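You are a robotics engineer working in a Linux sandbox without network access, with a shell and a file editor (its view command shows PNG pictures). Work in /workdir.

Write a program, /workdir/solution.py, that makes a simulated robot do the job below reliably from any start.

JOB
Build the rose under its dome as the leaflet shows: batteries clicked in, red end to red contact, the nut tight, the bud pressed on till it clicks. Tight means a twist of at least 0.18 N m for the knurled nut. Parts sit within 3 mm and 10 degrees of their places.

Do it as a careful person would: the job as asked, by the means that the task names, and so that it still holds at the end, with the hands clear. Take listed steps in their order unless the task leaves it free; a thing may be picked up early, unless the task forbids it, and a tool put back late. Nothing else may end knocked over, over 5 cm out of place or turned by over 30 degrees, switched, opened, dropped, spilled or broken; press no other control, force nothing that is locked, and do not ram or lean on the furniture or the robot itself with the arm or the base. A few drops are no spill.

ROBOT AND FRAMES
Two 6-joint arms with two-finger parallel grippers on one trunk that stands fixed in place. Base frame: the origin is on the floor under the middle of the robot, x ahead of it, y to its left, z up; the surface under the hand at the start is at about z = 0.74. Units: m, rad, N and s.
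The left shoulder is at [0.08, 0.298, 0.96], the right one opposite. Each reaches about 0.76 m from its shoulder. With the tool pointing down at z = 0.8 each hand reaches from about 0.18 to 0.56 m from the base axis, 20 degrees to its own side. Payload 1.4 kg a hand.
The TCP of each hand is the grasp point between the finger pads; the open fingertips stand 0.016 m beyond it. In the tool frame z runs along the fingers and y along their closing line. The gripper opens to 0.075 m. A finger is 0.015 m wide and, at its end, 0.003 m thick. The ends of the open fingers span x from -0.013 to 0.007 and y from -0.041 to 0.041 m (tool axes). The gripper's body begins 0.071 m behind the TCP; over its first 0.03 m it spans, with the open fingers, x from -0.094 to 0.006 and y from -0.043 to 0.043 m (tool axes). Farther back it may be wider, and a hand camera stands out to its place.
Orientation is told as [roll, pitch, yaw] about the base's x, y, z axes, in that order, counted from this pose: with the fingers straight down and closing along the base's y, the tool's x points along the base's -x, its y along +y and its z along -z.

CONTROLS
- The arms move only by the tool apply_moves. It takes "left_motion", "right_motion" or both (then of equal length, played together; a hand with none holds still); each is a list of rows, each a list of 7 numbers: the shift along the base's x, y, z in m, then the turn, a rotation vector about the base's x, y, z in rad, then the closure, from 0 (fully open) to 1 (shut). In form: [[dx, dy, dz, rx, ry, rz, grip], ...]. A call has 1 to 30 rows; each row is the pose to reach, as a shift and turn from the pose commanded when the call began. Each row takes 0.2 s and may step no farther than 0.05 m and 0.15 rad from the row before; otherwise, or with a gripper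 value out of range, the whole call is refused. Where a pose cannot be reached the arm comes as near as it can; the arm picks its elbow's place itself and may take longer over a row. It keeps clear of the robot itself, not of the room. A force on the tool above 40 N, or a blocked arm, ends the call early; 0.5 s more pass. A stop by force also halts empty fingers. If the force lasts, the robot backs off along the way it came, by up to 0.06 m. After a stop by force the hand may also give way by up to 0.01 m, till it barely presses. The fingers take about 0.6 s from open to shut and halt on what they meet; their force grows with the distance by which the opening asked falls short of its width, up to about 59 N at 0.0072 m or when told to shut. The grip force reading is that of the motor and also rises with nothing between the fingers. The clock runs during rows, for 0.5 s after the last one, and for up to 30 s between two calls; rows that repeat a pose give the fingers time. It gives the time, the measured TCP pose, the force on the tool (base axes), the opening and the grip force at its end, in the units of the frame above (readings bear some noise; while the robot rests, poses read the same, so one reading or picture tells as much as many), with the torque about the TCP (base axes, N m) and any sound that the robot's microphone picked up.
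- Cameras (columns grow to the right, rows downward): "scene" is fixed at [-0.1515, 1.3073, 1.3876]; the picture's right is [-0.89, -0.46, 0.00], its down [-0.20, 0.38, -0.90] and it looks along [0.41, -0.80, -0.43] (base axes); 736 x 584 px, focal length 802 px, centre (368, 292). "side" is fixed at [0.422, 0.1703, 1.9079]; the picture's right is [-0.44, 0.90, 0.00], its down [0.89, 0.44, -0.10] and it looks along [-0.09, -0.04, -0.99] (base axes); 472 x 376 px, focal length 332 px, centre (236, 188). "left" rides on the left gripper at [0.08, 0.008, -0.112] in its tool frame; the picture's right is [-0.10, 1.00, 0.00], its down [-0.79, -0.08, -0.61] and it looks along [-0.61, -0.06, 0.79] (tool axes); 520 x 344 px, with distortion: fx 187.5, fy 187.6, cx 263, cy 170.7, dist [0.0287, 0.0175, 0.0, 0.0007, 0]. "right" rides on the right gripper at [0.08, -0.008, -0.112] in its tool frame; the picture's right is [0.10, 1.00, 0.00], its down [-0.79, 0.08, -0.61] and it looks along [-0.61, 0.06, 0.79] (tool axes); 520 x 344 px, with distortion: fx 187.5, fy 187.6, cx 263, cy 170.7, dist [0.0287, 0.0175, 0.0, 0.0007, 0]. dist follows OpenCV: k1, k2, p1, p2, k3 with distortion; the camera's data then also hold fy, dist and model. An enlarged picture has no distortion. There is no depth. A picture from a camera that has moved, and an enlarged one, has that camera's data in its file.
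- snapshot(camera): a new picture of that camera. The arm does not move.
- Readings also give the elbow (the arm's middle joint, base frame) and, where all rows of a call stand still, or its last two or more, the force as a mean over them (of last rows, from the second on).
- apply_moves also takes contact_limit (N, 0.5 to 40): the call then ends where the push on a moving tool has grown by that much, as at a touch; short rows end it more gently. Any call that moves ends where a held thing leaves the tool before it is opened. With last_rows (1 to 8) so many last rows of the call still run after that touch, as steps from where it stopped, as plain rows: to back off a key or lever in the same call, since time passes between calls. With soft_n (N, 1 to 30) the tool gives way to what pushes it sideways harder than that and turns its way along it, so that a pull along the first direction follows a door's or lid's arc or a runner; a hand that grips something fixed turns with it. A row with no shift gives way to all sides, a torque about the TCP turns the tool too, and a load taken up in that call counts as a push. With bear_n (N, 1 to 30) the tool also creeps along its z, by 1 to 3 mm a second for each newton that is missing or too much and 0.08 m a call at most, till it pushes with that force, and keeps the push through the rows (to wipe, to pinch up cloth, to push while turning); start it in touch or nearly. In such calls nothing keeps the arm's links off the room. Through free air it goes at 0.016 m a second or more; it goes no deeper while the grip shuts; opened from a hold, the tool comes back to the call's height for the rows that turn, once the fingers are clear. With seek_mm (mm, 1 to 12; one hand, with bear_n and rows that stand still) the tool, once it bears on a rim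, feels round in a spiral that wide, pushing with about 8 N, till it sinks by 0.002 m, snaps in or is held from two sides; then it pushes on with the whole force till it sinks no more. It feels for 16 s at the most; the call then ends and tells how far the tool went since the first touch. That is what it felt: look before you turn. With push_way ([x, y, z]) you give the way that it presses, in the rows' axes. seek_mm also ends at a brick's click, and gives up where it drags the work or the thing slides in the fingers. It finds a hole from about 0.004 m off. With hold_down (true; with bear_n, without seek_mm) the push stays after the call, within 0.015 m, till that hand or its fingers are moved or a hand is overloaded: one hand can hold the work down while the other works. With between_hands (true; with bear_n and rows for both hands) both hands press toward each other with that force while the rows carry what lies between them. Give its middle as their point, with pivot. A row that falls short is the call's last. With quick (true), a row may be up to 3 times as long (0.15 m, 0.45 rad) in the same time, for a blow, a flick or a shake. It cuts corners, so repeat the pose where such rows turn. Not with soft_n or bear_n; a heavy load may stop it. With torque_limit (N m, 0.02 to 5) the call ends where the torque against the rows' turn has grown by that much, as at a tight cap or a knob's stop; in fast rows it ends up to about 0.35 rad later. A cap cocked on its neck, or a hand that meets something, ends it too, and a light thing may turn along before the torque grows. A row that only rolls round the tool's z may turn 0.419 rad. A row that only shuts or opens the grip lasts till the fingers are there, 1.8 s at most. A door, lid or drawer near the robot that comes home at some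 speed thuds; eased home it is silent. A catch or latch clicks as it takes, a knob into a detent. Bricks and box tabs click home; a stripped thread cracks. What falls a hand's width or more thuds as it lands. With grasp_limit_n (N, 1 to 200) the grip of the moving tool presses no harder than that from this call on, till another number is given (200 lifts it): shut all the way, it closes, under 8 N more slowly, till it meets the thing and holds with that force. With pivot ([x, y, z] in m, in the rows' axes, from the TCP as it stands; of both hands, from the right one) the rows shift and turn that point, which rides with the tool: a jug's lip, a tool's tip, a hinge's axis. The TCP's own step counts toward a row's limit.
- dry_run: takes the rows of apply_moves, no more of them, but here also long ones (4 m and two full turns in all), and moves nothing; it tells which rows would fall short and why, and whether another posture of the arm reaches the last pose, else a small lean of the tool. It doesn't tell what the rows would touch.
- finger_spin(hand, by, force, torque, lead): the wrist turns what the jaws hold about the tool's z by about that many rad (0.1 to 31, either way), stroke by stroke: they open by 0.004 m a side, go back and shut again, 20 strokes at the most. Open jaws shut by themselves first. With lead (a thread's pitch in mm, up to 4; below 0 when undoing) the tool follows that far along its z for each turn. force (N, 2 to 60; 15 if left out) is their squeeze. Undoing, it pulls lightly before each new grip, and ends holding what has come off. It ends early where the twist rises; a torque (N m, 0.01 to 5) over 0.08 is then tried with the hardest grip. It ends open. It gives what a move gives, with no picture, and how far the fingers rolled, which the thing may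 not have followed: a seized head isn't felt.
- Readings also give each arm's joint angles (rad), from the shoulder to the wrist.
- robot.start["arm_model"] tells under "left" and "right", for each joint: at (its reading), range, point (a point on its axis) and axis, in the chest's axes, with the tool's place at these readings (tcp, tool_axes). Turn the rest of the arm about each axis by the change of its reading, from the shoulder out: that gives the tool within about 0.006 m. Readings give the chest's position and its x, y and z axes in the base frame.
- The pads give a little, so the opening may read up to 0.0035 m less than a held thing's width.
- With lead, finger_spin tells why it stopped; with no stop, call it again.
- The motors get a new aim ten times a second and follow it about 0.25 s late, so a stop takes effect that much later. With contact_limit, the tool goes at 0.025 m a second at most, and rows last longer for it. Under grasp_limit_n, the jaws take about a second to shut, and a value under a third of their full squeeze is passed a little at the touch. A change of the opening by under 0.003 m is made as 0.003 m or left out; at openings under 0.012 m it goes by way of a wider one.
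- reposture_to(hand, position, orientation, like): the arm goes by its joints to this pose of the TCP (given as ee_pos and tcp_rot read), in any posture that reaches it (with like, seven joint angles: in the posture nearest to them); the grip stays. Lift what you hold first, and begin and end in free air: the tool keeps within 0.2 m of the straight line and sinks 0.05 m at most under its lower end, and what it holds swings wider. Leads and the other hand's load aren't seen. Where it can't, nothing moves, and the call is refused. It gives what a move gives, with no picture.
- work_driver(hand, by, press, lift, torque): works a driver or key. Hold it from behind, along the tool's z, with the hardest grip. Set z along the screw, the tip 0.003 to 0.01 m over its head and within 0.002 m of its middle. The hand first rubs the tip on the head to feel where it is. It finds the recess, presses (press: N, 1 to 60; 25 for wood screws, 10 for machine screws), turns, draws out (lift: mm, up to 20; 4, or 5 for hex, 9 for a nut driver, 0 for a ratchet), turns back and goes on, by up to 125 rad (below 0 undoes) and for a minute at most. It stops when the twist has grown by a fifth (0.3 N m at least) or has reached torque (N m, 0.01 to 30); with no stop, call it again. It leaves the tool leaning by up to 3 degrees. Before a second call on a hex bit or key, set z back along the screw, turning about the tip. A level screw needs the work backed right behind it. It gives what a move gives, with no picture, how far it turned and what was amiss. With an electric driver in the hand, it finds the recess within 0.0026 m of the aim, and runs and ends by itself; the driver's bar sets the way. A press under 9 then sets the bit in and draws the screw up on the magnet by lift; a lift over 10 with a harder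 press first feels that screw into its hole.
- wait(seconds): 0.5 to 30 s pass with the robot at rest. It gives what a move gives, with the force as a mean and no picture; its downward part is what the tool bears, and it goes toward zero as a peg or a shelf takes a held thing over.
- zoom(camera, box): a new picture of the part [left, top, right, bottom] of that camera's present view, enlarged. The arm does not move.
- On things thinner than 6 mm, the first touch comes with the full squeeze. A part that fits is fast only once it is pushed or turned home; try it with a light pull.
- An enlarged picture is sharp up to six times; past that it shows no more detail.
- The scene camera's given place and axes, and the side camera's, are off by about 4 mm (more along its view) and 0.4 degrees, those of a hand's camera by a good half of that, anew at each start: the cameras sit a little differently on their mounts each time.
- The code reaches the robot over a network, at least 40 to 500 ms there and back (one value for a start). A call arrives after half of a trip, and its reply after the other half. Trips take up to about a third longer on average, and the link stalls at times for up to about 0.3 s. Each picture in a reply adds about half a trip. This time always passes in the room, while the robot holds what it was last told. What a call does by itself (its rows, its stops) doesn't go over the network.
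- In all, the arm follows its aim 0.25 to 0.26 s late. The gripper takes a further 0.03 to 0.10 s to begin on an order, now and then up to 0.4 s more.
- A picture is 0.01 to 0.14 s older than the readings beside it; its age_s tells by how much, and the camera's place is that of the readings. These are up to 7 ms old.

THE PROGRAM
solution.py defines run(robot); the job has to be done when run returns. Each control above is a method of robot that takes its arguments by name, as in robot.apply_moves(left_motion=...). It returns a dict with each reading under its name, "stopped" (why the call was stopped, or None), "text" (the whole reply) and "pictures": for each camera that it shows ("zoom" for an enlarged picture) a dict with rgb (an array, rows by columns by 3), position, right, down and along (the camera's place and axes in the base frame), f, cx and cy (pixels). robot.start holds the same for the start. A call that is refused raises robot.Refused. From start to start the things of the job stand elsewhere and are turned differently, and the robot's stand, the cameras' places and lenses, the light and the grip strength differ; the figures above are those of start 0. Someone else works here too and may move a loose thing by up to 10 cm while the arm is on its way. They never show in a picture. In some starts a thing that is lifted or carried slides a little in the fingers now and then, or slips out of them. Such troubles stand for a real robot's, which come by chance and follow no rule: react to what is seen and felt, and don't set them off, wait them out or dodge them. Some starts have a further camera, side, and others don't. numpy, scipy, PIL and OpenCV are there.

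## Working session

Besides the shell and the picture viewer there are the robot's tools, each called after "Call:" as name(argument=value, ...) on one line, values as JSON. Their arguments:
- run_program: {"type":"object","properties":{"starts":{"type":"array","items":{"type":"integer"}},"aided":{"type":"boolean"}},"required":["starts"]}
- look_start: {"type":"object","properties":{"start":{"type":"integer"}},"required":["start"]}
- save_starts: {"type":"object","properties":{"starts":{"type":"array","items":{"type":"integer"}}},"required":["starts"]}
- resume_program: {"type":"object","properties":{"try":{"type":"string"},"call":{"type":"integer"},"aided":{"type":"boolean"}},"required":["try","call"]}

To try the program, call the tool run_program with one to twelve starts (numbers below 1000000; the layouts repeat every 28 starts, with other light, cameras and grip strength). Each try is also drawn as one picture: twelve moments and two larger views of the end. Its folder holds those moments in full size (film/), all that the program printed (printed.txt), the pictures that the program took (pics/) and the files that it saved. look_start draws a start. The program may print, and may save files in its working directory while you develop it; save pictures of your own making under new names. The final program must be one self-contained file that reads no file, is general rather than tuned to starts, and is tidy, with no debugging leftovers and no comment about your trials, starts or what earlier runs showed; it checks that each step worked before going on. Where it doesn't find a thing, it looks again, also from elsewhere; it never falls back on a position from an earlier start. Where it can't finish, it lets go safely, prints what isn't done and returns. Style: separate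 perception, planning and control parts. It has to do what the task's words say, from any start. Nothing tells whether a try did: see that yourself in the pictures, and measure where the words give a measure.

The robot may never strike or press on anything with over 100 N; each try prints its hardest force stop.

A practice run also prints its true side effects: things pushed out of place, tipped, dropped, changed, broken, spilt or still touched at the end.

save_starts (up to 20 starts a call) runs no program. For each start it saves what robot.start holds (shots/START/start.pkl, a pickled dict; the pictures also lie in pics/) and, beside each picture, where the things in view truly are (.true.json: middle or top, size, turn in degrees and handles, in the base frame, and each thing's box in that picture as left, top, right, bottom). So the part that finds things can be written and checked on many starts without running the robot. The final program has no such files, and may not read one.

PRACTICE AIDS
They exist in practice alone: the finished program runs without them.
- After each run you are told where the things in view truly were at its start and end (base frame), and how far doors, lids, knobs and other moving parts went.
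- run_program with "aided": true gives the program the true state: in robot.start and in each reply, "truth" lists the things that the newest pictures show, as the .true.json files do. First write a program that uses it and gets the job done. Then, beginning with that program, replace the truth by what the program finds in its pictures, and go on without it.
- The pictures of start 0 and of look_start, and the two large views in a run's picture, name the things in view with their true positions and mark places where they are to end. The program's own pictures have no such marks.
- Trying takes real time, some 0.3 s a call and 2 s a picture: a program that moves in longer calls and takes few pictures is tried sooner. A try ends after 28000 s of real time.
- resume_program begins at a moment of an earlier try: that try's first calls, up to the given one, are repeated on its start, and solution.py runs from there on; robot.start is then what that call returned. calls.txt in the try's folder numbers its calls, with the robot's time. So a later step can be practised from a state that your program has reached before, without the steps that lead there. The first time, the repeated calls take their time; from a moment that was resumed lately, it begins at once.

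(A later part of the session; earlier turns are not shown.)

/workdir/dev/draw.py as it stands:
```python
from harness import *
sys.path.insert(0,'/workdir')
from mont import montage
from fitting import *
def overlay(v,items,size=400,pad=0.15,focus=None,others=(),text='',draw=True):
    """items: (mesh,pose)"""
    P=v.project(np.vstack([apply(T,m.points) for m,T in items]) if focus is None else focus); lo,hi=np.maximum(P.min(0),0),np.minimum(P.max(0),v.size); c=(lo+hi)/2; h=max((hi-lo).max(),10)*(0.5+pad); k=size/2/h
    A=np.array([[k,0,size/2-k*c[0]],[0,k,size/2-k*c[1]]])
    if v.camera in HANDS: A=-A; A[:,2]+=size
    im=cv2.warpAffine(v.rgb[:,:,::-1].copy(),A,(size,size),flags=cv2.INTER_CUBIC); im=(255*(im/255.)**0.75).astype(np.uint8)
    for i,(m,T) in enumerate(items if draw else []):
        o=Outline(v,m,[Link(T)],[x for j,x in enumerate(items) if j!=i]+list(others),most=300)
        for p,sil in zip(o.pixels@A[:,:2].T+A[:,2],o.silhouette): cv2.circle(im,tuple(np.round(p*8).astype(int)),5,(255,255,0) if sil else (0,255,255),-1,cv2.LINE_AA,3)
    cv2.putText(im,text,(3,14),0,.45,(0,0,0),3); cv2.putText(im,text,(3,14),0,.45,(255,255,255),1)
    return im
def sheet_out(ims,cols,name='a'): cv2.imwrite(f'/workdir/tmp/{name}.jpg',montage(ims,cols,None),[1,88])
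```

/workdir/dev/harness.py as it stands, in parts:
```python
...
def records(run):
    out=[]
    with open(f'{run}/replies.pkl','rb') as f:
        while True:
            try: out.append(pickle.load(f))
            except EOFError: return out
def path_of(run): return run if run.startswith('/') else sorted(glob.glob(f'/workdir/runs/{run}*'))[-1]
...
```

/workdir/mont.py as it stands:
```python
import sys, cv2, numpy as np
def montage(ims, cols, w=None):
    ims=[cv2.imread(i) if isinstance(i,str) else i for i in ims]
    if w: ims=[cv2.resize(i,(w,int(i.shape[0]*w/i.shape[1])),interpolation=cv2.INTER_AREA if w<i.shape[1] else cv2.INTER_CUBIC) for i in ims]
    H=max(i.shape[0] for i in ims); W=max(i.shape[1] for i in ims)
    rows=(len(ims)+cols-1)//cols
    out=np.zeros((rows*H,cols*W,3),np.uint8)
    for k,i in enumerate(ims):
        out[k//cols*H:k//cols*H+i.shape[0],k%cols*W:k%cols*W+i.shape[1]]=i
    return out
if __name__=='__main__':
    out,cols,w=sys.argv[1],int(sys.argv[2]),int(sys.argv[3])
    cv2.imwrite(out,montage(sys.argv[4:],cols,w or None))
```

Call:
resume_program(try="022_start2", call=591)

```text
start 2: the program ran to its end; ended at 971 s after 39 calls; force stops 1, the hardest at 40 N; side effects: none; picture: runs/023_start2/film.png
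truly, at the start (base frame, m): dome base middle [0.461, -0.224, 0.767], turned -85.0 degrees; battery cover middle [0.395, -0.491, 0.747], turned 11.0 degrees; rose stem middle [0.488, -0.065, 0.799], turned -90.0 degrees; rose leaf middle [0.295, 0.12, 0.75], turned -45.0 degrees; rose leaf middle [0.327, -0.245, 0.745], turned -153.0 degrees; rose leaf middle [0.297, -0.142, 0.745], turned -113.0 degrees; rose calyx middle [0.358, -0.035, 0.761], turned 80.0 degrees; outer petal middle [0.445, 0.133, 0.751], turned 3.0 degrees; outer petal middle [0.538, -0.116, 0.744], turned 6.0 degrees; outer petal middle [0.62, 0.167, 0.744], turned 25.0 degrees; outer petal middle [0.468, 0.267, 0.744], turned -143.0 degrees; large petal ring middle [0.662, 0.05, 0.76], turned -166.0 degrees; small petal ring middle [0.274, 0.204, 0.757], turned -85.0 degrees; clear dome middle [0.58, -0.509, 0.831], turned 139.0 degrees; battery middle [0.607, -0.21, 0.747], turned 106.0 degrees; battery middle [0.508, -0.344, 0.747], turned -39.0 degrees
truly, at the end (base frame, m): dome base middle [0.462, -0.223, 0.767], turned -84.0 degrees; battery cover middle [0.462, -0.223, 0.777], turned -29.0 degrees; rose leaf middle [0.441, -0.225, 0.805], turned -174.0 degrees; rose leaf middle [0.464, -0.244, 0.833], turned -84.0 degrees; rose leaf middle [0.46, -0.201, 0.819], turned 96.0 degrees; rose calyx middle [0.462, -0.222, 0.845], turned -174.0 degrees; outer petal middle [0.358, -0.145, 0.748], turned 35.0 degrees; outer petal middle [0.553, -0.112, 0.744], turned 9.0 degrees; outer petal middle [0.375, 0.0, 0.756], turned 121.0 degrees; outer petal middle [0.53, -0.349, 0.744], turned 144.0 degrees; large petal ring middle [0.463, -0.223, 0.875], turned 144.0 degrees; small petal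 ring middle [0.285, 0.204, 0.757], turned -70.0 degrees; clear dome middle [0.58, -0.509, 0.831], turned 139.0 degrees; knurled nut middle [0.462, -0.223, 0.789], turned -28.0 degrees; lamp bud middle [0.441, -0.097, 0.748], turned 96.0 degrees; leaf board middle [0.361, 0.047, 0.753], turned -90.0 degrees
```

```bash
cd /workdir; cut -c1-150 runs/023_start2/notes.txt; cat runs/023_start2/printed.txt | tail
```

```text
[591] PLAN large ring left 1.5 47.5
[594] before pick large ring 0.72 d[-1.3 -1.4 -0.1 2deg] left/scene
[598] at grasp [0.7 -0.3 -0.2 1deg]
[599] shut 51.8 16.7
[602] hold large ring 0.69 d[1.9 0.1 3.4 1deg] left/scene
[602] seat 1.0 48.9 8.0
[608] aim large ring 0.77 d[0.1 0.1 -0.1 0deg] stem 0.61 d[-0.6 -0.7 -0.6 1deg] left/scene/right
[608] hover [-0.2 1.9 26.4]
[613] lowered [0. 0. 0.] [-0.2 0.1 33.7] [-0.2 -1.4 3.2] 27.0
[614] down [-0.1 -1.4 2.5] 8.0
[619] DONE large ring 0.89 d[0.2 -0.2 2.1 1deg] stem 0.74 d[-1.1 0.3 0.9 1deg] left/scene/right
[619] PLAN small ring right 1.2 24.6
[623] before pick small ring 0.78 d[-1.1 0.1 0.7 2deg] right/scene
[627] at grasp [-1.7 0.9 2.7 1deg]
[628] shut 3.5 22.7
[630] the fingers missed the small ring
```

```bash
cd /workdir/dev && export OMP_NUM_THREADS=1 && python - <<'EOF'
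from draw import *
r=path_of('023'); F=sorted(glob.glob(r+'/looks/*'))
cv2.imwrite('/workdir/tmp/a.jpg',cv2.resize(montage(F,4,None),None,fx=.8,fy=.8,interpolation=cv2.INTER_AREA),[1,85])
L=records(r)
for n,name,kw,rep in L:
    if name=='apply_moves':
        h=[k for k in kw if 'motion' in k][0][:-7]; print(n,rep['t'],h,len(kw[h+'_motion']),np.round(rep[h+'_joint angles'],2),rep[h+'_force'],rep[h+'_ee_pos'],rep[h+'_width'],rep['stopped'],rep.get('heard',''))
EOF
```

```text
592 904.5 left 17 [0.48 0.96 0.   1.26 0.11 1.84 0.29] [-1.3, 0.9, 1.3] [0.6186, 0.0499, 0.8144] 0.0667 None 
595 907.5 left 6 [0.46 1.15 0.   1.05 0.1  1.85 0.29] [-7.1, 3.2, 0.7] [0.6511, 0.0475, 0.7818] 0.0667 None 
596 909.1 left 4 [0.46 1.14 0.   1.05 0.11 1.85 0.29] [2.1, -1.1, -1.2] [0.6521, 0.047, 0.7849] 0.0667 None 
597 910.7 left 4 [0.46 1.14 0.   1.04 0.12 1.85 0.29] [1.8, -0.5, -2.4] [0.6519, 0.0476, 0.7863] 0.0667 None 
598 912.2 left 4 [0.46 1.14 0.   1.03 0.13 1.85 0.29] [0.9, -1.0, -1.5] [0.6532, 0.0473, 0.7904] 0.0667 None 
599 914.6 left 1 [0.45 1.13 0.   1.04 0.13 1.85 0.28] [3.6, -2.5, 0.5] [0.6532, 0.0475, 0.793] 0.0518 None 
600 916.6 left 6 [0.46 1.08 0.   1.03 0.2  1.85 0.28] [2.3, -0.9, -2.2] [0.6508, 0.0482, 0.8212] 0.0518 None 
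603 920.7 right 11 [-0.48 -0.56  0.    1.53  1.37  1.55 -0.05] [0.2, -2.6, 1.4] [0.2305, -0.3877, 1.1713] 0.01 None 
604 924.5 left 14 [ 0.92  1.01  0.    0.68  0.57  1.56 -0.01] [-6.8, 9.2, -1.2] [0.4512, -0.2201, 0.9447] 0.0518 None 
605 926.1 left 4 [ 0.92  1.01  0.    0.72  0.53  1.56 -0.01] [-2.1, 4.4, -0.1] [0.4535, -0.2199, 0.933] 0.0518 None 
609 929.3 left 4 [ 0.92  1.02  0.    0.75  0.5   1.56 -0.01] [-1.0, 1.2, -1.7] [0.4534, -0.2195, 0.9207] 0.0518 None 
610 930.9 left 4 [ 0.92  1.01  0.    0.76  0.5   1.56 -0.01] [0.0, 0.3, -1.6] [0.4534, -0.2196, 0.9222] 0.0518 None 
611 932.7 left 5 [ 0.92  1.03  0.    0.66  0.56  1.56 -0.01] [-5.0, 4.9, -1.1] [0.455, -0.2228, 0.9396] 0.0518 None 
612 934.8 left 4 [ 0.92  1.    0.    0.72  0.53  1.56 -0.  ] [4.2, -5.1, 0.0] [0.4532, -0.2213, 0.9411] 0.0518 None 
613 937.9 left 9 [ 0.92  1.01  0.    0.81  0.43  1.56 -0.  ] [2.6, -4.1, 1.1] [0.4535, -0.2228, 0.9099] 0.0518 None 
614 939.5 left 4 [ 0.92  1.01  0.    0.82  0.43  1.56 -0.  ] [-1.2, 0.9, 0.7] [0.4537, -0.2226, 0.9091] 0.0518 None 
615 940.7 left 1 [ 0.92  1.01  0.    0.82  0.43  1.56 -0.  ] [-1.7, 1.8, 0.4] [0.4539, -0.2225, 0.909] 0.0599 None 
616 942.7 left 6 [0.92 0.81 0.   1.09 0.36 1.57 0.  ] [3.9, -4.7, 0.0] [0.4333, -0.1948, 0.9331] 0.0599 None 
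620 950.0 left 20 [-0.39 -0.56  0.    1.63  1.25  1.58  0.01] [0.9, -1.4, 0.9] [0.2554, 0.381, 1.1597] 0.0599 None 
621 955.2 right 22 [ 1.16  0.88  0.    1.14  0.75  1.39 -0.49] [-2.7, -4.2, 0.2] [0.2603, 0.1818, 0.8352] 0.05 None 
624 958.3 right 7 [ 1.18  0.99  0.    1.11  0.66  1.42 -0.42] [-1.3, -4.8, 0.8] [0.2551, 0.1996, 0.7958] 0.05 None 
625 960.1 right 5 [ 1.18  0.98  0.    1.12  0.65  1.42 -0.41] [-2.4, -4.5, 0.8] [0.2537, 0.1979, 0.7964] 0.05 None 
626 962.0 right 6 [ 1.17  1.03  0.    1.06  0.66  1.41 -0.43] [-2.3, -4.5, 0.1] [0.2662, 0.2017, 0.7876] 0.05 None 
627 963.8 right 5 [ 1.16  1.04  0.    1.04  0.67  1.41 -0.44] [-3.1, -6.6, 0.7] [0.2703, 0.2041, 0.7864] 0.05 None 
628 968.1 right 1 [ 1.16  1.05  0.    1.03  0.67  1.4  -0.44] [-0.6, -0.3, 0.9] [0.2705, 0.2044, 0.7853] 0.0035 None 
629 969.5 right 1 [ 1.16  1.05  0.    1.03  0.67  1.4  -0.44] [-1.0, -0.6, -0.5] [0.2704, 0.2044, 0.7852] 0.0505 None 
630 971.3 right 5 [ 1.17  0.9   0.    1.16  0.69  1.41 -0.43] [1.1, -1.2, -1.6] [0.2573, 0.1884, 0.8267] 0.0505 None 
```

View /workdir/tmp/a.jpg

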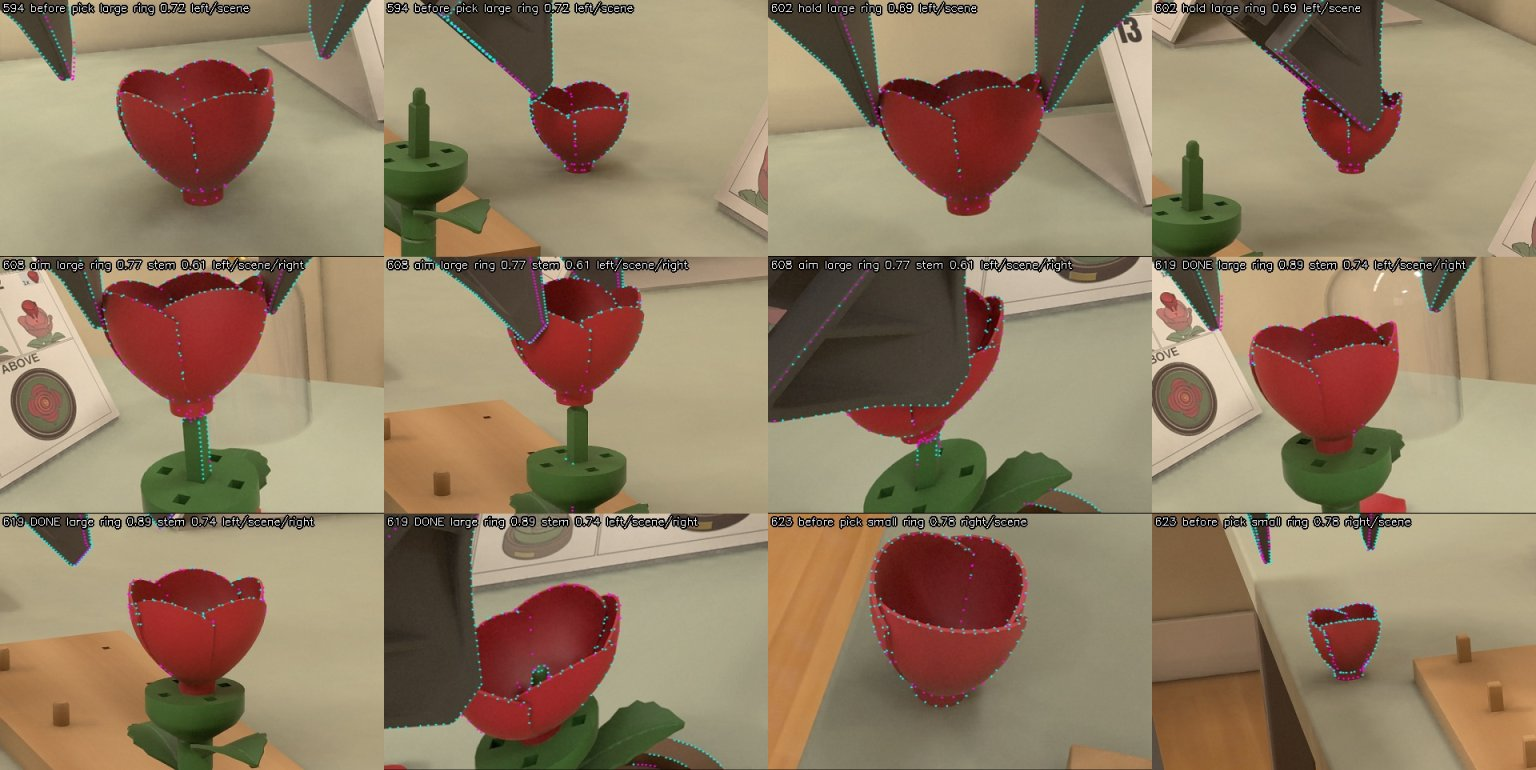

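```bash
cd /workdir; wc -l src/*.py dev/*.py; cat solution.py; cat dev/s_rest.py dev/s_first.py dev/devjob.py
```

```text
    84 src/armmodel.py
   180 src/bench.py
   220 src/calibration.py
    69 src/cameras.py
   152 src/collision.py
    54 src/colours.py
   221 src/control.py
   124 src/fitter.py
   179 src/fitting.py
   106 src/geometry.py
   109 src/grasps.py
   100 src/kinematics.py
    46 src/leaflet.py
   104 src/meshes.py
   289 src/planner.py
    51 src/robotshape.py
   126 src/screwing.py
   163 src/shapes.py
   137 src/sight.py
   188 src/skills.py
   245 src/spotting.py
    70 src/survey.py
   126 src/views.py
    81 dev/basic.py
    31 dev/calib_log.py
     8 dev/colors.py
    60 dev/d_survey.py
    53 dev/devjob.py
    16 dev/draw.py
     9 dev/ed.py
    40 dev/fake.py
    43 dev/fitflex.py
    53 dev/harness.py
    17 dev/lags.py
    16 dev/layouts.py
    15 dev/look.py
     4 dev/looks.py
    23 dev/m_arm.py
    21 dev/m_base.py
    28 dev/m_boards.py
    11 dev/m_bud.py
    14 dev/m_calyx.py
    18 dev/m_dome.py
    15 dev/m_grip.py
    30 dev/m_grip2.py
    25 dev/m_grip3.py
    22 dev/m_label.py
    10 dev/m_lay.py
    25 dev/m_leaf.py
    14 dev/m_leaflet.py
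    33 dev/m_ortho.py
    34 dev/m_petal.py
    23 dev/m_petal2.py
    29 dev/m_rest.py
    50 dev/m_ring.py
    12 dev/m_stand.py
    74 dev/mfit.py
    63 dev/pba.py
    23 dev/s_battery.py
    47 dev/s_first.py
    14 dev/s_rest.py
    87 dev/sfm.py
     8 dev/show.py
     7 dev/t.py
    27 dev/t_cal.py
    38 dev/t_det.py
    25 dev/t_fric.py
    24 dev/t_kin.py
    13 dev/t_off.py
    34 dev/t_plan.py
    16 dev/t_stick.py
    14 dev/t_stiff.py
    15 dev/t_x.py
  4555 total
import sys; sys.path.insert(0,'/workdir/dev')
from s_rest import *
def run(robot):
    H=resume(robot,'022_start2',591)
    try:
        for step in STEPS[13:]: do(H,step)
        for h in HANDS: H.park(h)
    except Trouble as e: note(str(e))
import sys; sys.path.insert(0,'/workdir/dev')
from devjob import *
from screwing import *
from s_first import fetch
def finish(H,I):
    rig=H.rig; step,th,target=I.step,I.thing,I.target; rig.heard=''
    I.enter()
    if step.kind in(BATTERY,BUD): I.snap()
    elif step.kind is not NUT: I.lower()
    p=th.pose; I.release()
    if step.kind is NUT: th.pose=p; Screwing(H,th,target).run()
    look=H.sight.examine(H.sight.pictures(I.hand,marks_on(th),box(th.middle,th.kind.mesh.radius+.01),2),{**built_doubts(target),th:loose(th.kind,3*MM,4*DEG)}); note('DONE',look,th,target); save(H,rig,step.name.replace(' ',''))
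def do(H,step):
    target=H.bench.of(step.target)[0]; th,p=fetch(H,step); I=Insertion(H,th,step,target,p); I.hover(); save((H,I),H.rig,step.name.replace(' ','')+'_hover'); finish(H,I)
import sys; sys.path.insert(0,'/workdir/dev')
from devjob import *
def fetch(H,step):
    b=H.bench; models={h:a.model for h,a in H.arms.items()}
    plans=[(pl.pick(pl.thing.pose),pl) for pl in [Planner(models,b,t,step) for t in b.of(step.kind) if t.holder is None]]
    m,pl=min([p for p in plans if p[0]],key=lambda p:p[0].cost); th=pl.thing
    while True:
        if th.holder is None: note('PLAN',step.name,m.hand,round(m.cost,1),np.arccos(-m.tool[2,2])/DEG+1); H.pick(th,m)
        hand=th.holder.hand; p=pl.seat(hand,H.held(th))
        if p: note('seat',round(p.cost,1),np.arccos(-p.tool[2,2])/DEG+1,p.release); return th,p
        h=pl.handover(hand,H.held(th))
        if h: H.hand_over(th,h); continue
        note('stage'); H.set_down(th,pl.stage(hand,H.held(th))); m=pl.pick(th.pose)
def do(H,step):
    rig=H.rig; target=H.bench.of(step.target)[0]; th,p=fetch(H,step); I=Insertion(H,th,step,target,p); I.hover(); save((H,I),rig,step.name.replace(' ','')+'_hover'); rig.heard=''
    STATE['I']=I
    if step.kind is NUT: return
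    I.enter()
    if step.kind in(BATTERY,BUD): I.snap()
    else: I.lower()
    I.release()
    look=H.sight.examine(H.sight.pictures(p.hand,marks_on(th),box(th.middle,th.kind.mesh.radius+.01)),{**built_doubts(target),th:loose(th.kind,2*MM,4*DEG)}); note('DONE',look,th,'t',rig.reply.get('t')); save(H,rig,step.name.replace(' ',''))
def run(robot):
    H=begin(robot)
    try:
        for step in STEPS[:4]: do(H,step)
    except Trouble as e: note(str(e))
    else: nut_test(H)
def nut_test(H):
    from screwing import Screwing,spun,NUT_OPENING
    rig=H.rig; nut=H.bench.of(NUT)[0]; base=H.bench.of(BASE)[0]; I=STATE['I']; hand=I.hand; arm=I.arm
    rig.glide(hand,I.at_height(13*MM)); rig.trim(hand,I.at_height(13*MM),I.tip,MM); rig.glide(hand,I.at_height(5*MM),speed=.06); note('lowered',I.offset)
    rig.press(hand,arm.pose,-6*UP); note('pushed',I.offset,rig.heard); save((H,I),rig,'nut_on')
    S=Screwing(H,nut,base); ang=S.stroke_from(hand,arm.pose); note('stroke',ang/DEG+0.)
    def rep(tag,t0): note(tag,'turned',-difference(arm.pose,t0)[5]/DEG,'dz',arm.pose[2,3]-t0[2,3],'twist %.2f'%S.twist(hand),rig.reply[hand+'_torque'],rig.reply[hand+'_force'],rig.heard)
    def see(doubt):
        look=H.sight.examine(H.sight.pictures(hand,marks_on(nut),box(nut.middle,.06),2),{base:spread([2*MM,2*MM,.3*MM],[3e-3,3e-3,5*DEG]),nut:loose(NUT,doubt,3*DEG)}); look.adopt(); note('see',look,nut,base,apply(inverse(base.pose),nut.pose[:3,3])); return look
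    for k in range(2): t0=S.turn(hand,ang/2,3); rep('first',t0)
    rig.play({hand:arm.commands([arm.joints])}); see(1.5*MM); nut.put_on(base,nut.pose); H.let_go(hand,NUT_OPENING); see(1.5*MM); save(H,rig,'nut_first')
    hand,g,ang=S.best_stroke(); arm=H.arms[hand]; note('best',hand,ang/DEG,np.arccos(-g[2,2])/DEG+1)
    for k in range(6):
        H.reach(hand,backed(pose(nut.pose[:3,3])@g,.012),NUT_OPENING); look=see(MM); rig.glide(hand,look.correction(arm)@pose(nut.pose[:3,3])@g); rig.shut(hand,12)
        for j in range(2):
            t0=S.turn(hand,ang/2,3); rep('turn',t0)
        tw=S.twist(hand); rig.play({hand:arm.commands([arm.joints])}); rig.open_to(hand,NUT_OPENING); rig.glide(hand,backed(arm.pose,.012)); save(H,rig,'nut_stroke')
        if tw>.15: break
    see(MM)
"""dev: notes with overlays, checkpoints"""
from draw import *
import skills
from skills import *
import fitter
from fitter import *
from calibration import *
from cameras import *
from survey import *
STATE={'rig':None,'n':0,'dir':'.'}
os.makedirs('looks',exist_ok=True) if os.getcwd().startswith('/workdir/runs') else None
def fmt(x):
    if isinstance(x,np.ndarray) and x.shape==(6,): return dfmt(x)
    if isinstance(x,np.ndarray): return str((x*1e3).round(1))
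    if isinstance(x,(float,np.floating)): return '%.1f'%(x*1e3) if abs(x)<.3 else '%.1f'%x
    return str(x)
def dfmt(d): return '[%.1f %.1f %.1f %.0fdeg]'%(*d[:3]*1e3,np.linalg.norm(d[3:])/DEG)
def show(look,title):
    ims=[]
    for v in {s[0]:0 for s in look.fit.sightings}:
        out=[o for o in look.fit.outlines if o.view is v]; k=480/v.size[0]
        im=cv2.resize(v.rgb[:,:,::-1],None,fx=k,fy=k,interpolation=cv2.INTER_AREA); im=(255*(im/255.)**0.7).astype(np.uint8)
        for o in out:
            for p,m in zip(v.pixels(apply(o.placement(),o.points))[::2],o.matched[::2]): cv2.circle(im,tuple(np.round(((p+.5)*k-.5)*8).astype(int)),5,(255,255,0) if m>.5 else (255,0,255),-1,cv2.LINE_AA,3)
        im=np.ascontiguousarray(im[::-1,::-1] if v.camera in HANDS else im[30:-30]); cv2.putText(im,title,(3,14),0,.45,(0,0,0),3); cv2.putText(im,title,(3,14),0,.45,(255,255,255),1); ims.append(im)
    for i,im in enumerate(ims): cv2.imwrite(f"{STATE['dir']}/looks/{STATE['rig'].robot.n:04d}_{STATE['n']:03d}_{i}.jpg",im)
    STATE['n']+=1
def note(*words):
    rig=STATE['rig']; out=[]; look=None
    for w in words:
        if isinstance(w,Look): look=w
        elif isinstance(w,Thing) and look: L=look.links[w]; out.append(f'{w.kind.name} {look.agreement(w):.2f} d{dfmt(difference(L.pose@pose(w.kind.mesh.middle),L.expected@pose(w.kind.mesh.middle)))}')
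        else: out.append(fmt(w))
    if look: out.append('/'.join(v.camera for v in {s[0]:0 for s in look.fit.sightings}))
    if look: show(look,f'{rig.robot.n} '+' '.join(o.split(' d[')[0] for o in out))
    line=f"[{rig.robot.n}] "+' '.join(out)
    with open(STATE['dir']+'/notes.txt','a') as f: f.write(' '.join(line.split())+'\n')
for m in list(sys.modules.values()):
    if '/workdir/src' in str(getattr(m,'__file__','')): m.note=note
def save(obj,rig,name):
    robot=rig.robot; rig.robot=None; pickle.dump(obj,open(f'ck_{robot.n:04d}_{name}.pkl','wb')); rig.robot=robot
def restore(run,call): return pickle.load(open(glob.glob(f'{path_of(run)}/ck_{call:04d}_*')[0],'rb'))
def begin(robot):
    robot=Recorder(robot); cal=Calibration(); rig=Rig(robot,cal.arms); cams=Cameras(rig,cal); STATE['rig']=rig
    import bench as B; B.print=lambda *a:None
    b=first_look(rig,cams); H=Hands(rig,Sight(rig,cams,b),b); save(H,rig,'start'); return H
def resume(robot,run,call):
    H=restore(run,call); H.rig.robot=Recorder(robot,call); STATE['rig']=H.rig; return H
def again(run,call):
    """offline: the state at a checkpoint, with the recorded replies to come"""
    H=restore(run,call); H.rig.robot=Replay(run,call); STATE['rig']=H.rig; os.makedirs('/workdir/tmp/off/looks',exist_ok=True); STATE['dir']='/workdir/tmp/off'; open('/workdir/tmp/off/notes.txt','w')
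    for f in glob.glob('/workdir/tmp/off/looks/*'): os.remove(f)
    return H
```

```bash
cd /workdir; cat src/skills.py
```

```text
import itertools
import numpy as np
from geometry import *
from kinematics import *
from shapes import *
from control import *
from collision import *
from grasps import *
from planner import *
from sight import *
from leaflet import *

# ----------------------------------------------------------------------------
# Picking up, handing over and setting down.
# ----------------------------------------------------------------------------
GRIP_FORCES = {LARGE_RING: 20, SMALL_RING: 20, PETAL: 40}
LOOKOUTS = np.array(list(itertools.product((0.22, 0.36, 0.5), (-0.1, 0.08, 0.26, 0.44, 0.6), (0.98, 1.1))))


def note(*words):  # dev
    pass  # dev


class Hands:
    """What the two hands do with one part at a time."""

    def __init__(self, rig, sight, bench):
        self.rig, self.sight, self.bench, self.arms = rig, sight, bench, rig.arms
        self.grasp = None

    def load(self, hand):
        return next((thing for thing in self.bench.things if thing.holder is self.arms[hand]), None)

    def body(self, hand, joints=None, first=0):
        arm, load = self.arms[hand], self.load(hand)
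        return arm_balls(arm.model, arm.joints if joints is None else joints, arm.width,
                         load and load_balls(load.kind, load.local), fine=False, first=first)

    def router(self, hand, opening=0.0):
        arm, load = self.arms[hand], self.load(hand)
        obstacles = Obstacles.of([thing.shape for thing in self.bench.things if thing is not load],
                                 self.body(OTHER[hand])[:, :3])
        return Router(arm.model, obstacles, max(arm.width, opening), load and load_balls(load.kind, load.local))

    def travel(self, hand, joints, opening=None):
        """Moves a hand to a posture, clear of everything; tells whether there was a way."""
        arm, load = self.arms[hand], self.load(hand)
        if abs(joints - arm.joints).max() < 0.06 and opening is None:
            return True
        router = self.router(hand, opening or 0.0)
        if router.width > arm.width + 4 * MM and router.room(arm.joints) < 4 * MM:
            for higher in router.raised(arm.joints, 0.05):
                self.travel(hand, higher)
        path = router.route(arm.joints, joints)
        if path:
            self.rig.follow({hand: path}, 0.6 if load and load.kind is DOME else 1.0, opening)
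        return bool(path)

    def park(self, hand):
        if not self.travel(hand, PARKED):
            raise Trouble(f"no clear way for the {hand} arm")

    def reach(self, hand, tool, opening=None):
        """Brings a hand to a pose; the other one makes way if it is empty."""
        joints, other = self.arms[hand].model.solve(tool), OTHER[hand]
        if self.arms[hand].model.slack(joints) < -0.01:
            raise Trouble(f"the {hand} arm cannot reach there")
        crowded = not self.load(other) and Obstacles([self.body(other)[:, :3]]).room(self.body(hand, joints), 0.09) < 0.08
        if crowded or not self.travel(hand, joints, opening):
            if not self.load(other):
                self.park(other)
            if not self.travel(hand, joints, opening):
                raise Trouble(f"no clear way for the {hand} arm")

    def watch(self, main, marks, wanted=0.45):
        """Posts the other hand's camera where it sees these marks from a second side, if no camera does."""
        hand = OTHER[main]
        arm, best = self.arms[hand], self.sight.witnesses(main, marks)[0][1]
        if best > wanted:
            return
        spots = LOOKOUTS * (1, arm.chain.side, 1)
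        tools = np.array([pose(spot, frame(way, np.cross(UP, way))) @ turn(UP, roll)
                          for spot, way in zip(spots, marks.mean(0) - spots) for roll in (-0.9, 0, 0.9)])
        postures = arm.model.solve(tools[strain(arm.model, tools, 0.12) < np.inf])
        router, working = self.router(hand), Obstacles([self.body(main)[:, :3]])
        merits = [self.sight.worth_from(hand, joints, marks, main) - 0.12 * abs(joints - arm.joints) @ Router.WEIGHTS
                  for joints in postures]
        for index in np.argsort(merits)[::-1]:
            joints = postures[index]
            if merits[index] < best:
                return
            if (working.room(self.body(hand, joints), 0.07) > 0.06 and router.room(joints) > Router.MARGIN - MM
                    and self.travel(hand, joints)):
                return

    def held(self, thing):
        """The grasp by which a part is now held."""
        return Grasp(thing.kind, inverse(thing.local), self.grasp.width, places=self.grasp.places, passes=self.grasp.passes)

    def take(self, hand, thing, grasp):
        """Shuts the fingers on a part; tells whether they found it."""
        arm = self.arms[hand]
        self.rig.shut(hand, GRIP_FORCES.get(thing.kind, 200))
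        note("shut", arm.width, self.rig.reply[hand + "_grip_force"])  # dev
        return -5 * MM < arm.width - grasp.width < 5 * MM

    def check_hold(self, thing):
        """Finds how the part sits in the fingers."""
        views = self.sight.pictures(thing.holder.hand, marks_on(thing), box(thing.middle, thing.kind.mesh.radius + 5 * MM))
        look = self.sight.locate(views, thing, {thing: loose(thing.kind, 2 * MM)})
        note("hold", look, thing)  # dev
        if look.agreement(thing) < 0.35:
            raise Trouble(f"the {thing.kind.name} is not in the fingers")
        look.adopt()

    def close_in(self, hand, goal):
        self.rig.glide(hand, backed(goal, 0.02), goal)
        self.rig.trim(hand, goal, FINGERTIP * UP, 1.5 * MM)
        note("at grasp", difference(self.arms[hand].pose, goal))  # dev

    def pick(self, thing, move):
        hand, arm, kind = move.hand, self.arms[move.hand], thing.kind
        spin = inverse(thing.pose) @ move.part
        self.reach(hand, backed(move.tool, STANDOFF), move.opening)
        views = self.sight.pictures(hand, marks_on(thing), box(thing.middle, kind.mesh.radius + 8 * MM))
        look = self.sight.locate(views, thing, {thing: loose(kind, 2 * MM, 5 * DEG)})
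        note("before pick", look, thing)  # dev
        if look.agreement(thing) < 0.45:
            raise Trouble(f"the {kind.name} is not where it was")
        look.adopt()
        goal = look.correction(arm) @ thing.pose @ spin @ move.grasp.pose
        self.close_in(hand, goal)
        miss = difference(arm.pose, goal)[:3] @ goal[:3, :3] * (1, 0, 1)
        if not self.take(hand, thing, move.grasp):
            self.let_go(hand, thing, move.opening)
            raise Trouble(f"the fingers missed the {kind.name}")
        self.grasp = move.grasp
        thing.put_on(arm, arm.pose @ pose(-miss) @ inverse(spin @ move.grasp.settled))
        self.rig.glide(hand, *self.lifts(arm))
        self.check_hold(thing)

    def lifts(self, arm):
        """The poses by which a part is lifted clear; it is drawn in if the arm is at full stretch."""
        first = shifted(arm.pose, LIFT / 2 * UP)
        inward = unit((arm.chain.foot - first[:3, 3]) * (1, 1, 0))
        tops = np.array([shifted(first, LIFT / 2 * (UP + inward * share)) for share in (0, 0.5, 1, 2)])
        return [first, *tops[arm.model.slack(arm.model.solve(tops)) > 0.02][:1]]

    def let_go(self, hand, thing, opening):
        """Opens the fingers and draws them back until they are clear of the part."""
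        arm = self.arms[hand]
        arm.weight = 0.0
        self.rig.open_to(hand, opening)
        part, back = Obstacles([surface(*thing.shape)]), backed(arm.pose, 0.02)
        for distance in (0.03, 0.045, 0.06, 0.08):
            if arm.model.slack(arm.model.solve(backed(arm.pose, distance))) > 0:
                back = backed(arm.pose, distance)
                if part.room(moved(back, hand_balls(0.0, False))) > 8 * MM:
                    break
        self.rig.glide(hand, back, speed=0.4)

    def hand_over(self, thing, move):
        giver, taker = thing.holder, self.arms[move.hand]
        self.reach(giver.hand, move.part @ inverse(thing.local))
        self.reach(taker.hand, backed(thing.pose @ move.grasp.pose, STANDOFF), move.opening)
        points = box(thing.middle, thing.kind.mesh.radius + 8 * MM)
        look = self.sight.examine(self.sight.pictures(taker.hand, marks_on(thing), points, 2),
                                  {thing: loose(thing.kind, 1.5 * MM, 4 * DEG)})
        note("before handover", look, thing)  # dev
        if look.agreement(thing) < 0.4:
            raise Trouble(f"the {thing.kind.name} is not in the fingers")
        look.adopt()
        self.close_in(taker.hand, look.correction(taker) @ inverse(look.correction(giver)) @ thing.pose @ move.grasp.pose)
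        if not self.take(taker.hand, thing, move.grasp):
            self.let_go(taker.hand, thing, move.opening)
            raise Trouble(f"the {taker.hand} hand missed the {thing.kind.name}")
        opening, self.grasp = self.grasp.width + 12 * MM, move.grasp
        thing.put_on(taker, taker.pose @ inverse(move.grasp.settled))
        self.let_go(giver.hand, thing, opening)
        self.check_hold(thing)

    def set_down(self, thing, move):
        arm = thing.holder
        goal = move.part @ inverse(thing.local)
        self.reach(arm.hand, shifted(goal, LIFT * UP))
        self.rig.glide(arm.hand, shifted(goal, -1.5 * MM * UP))
        thing.put_on(None, move.part)
        self.let_go(arm.hand, thing, move.opening)
```

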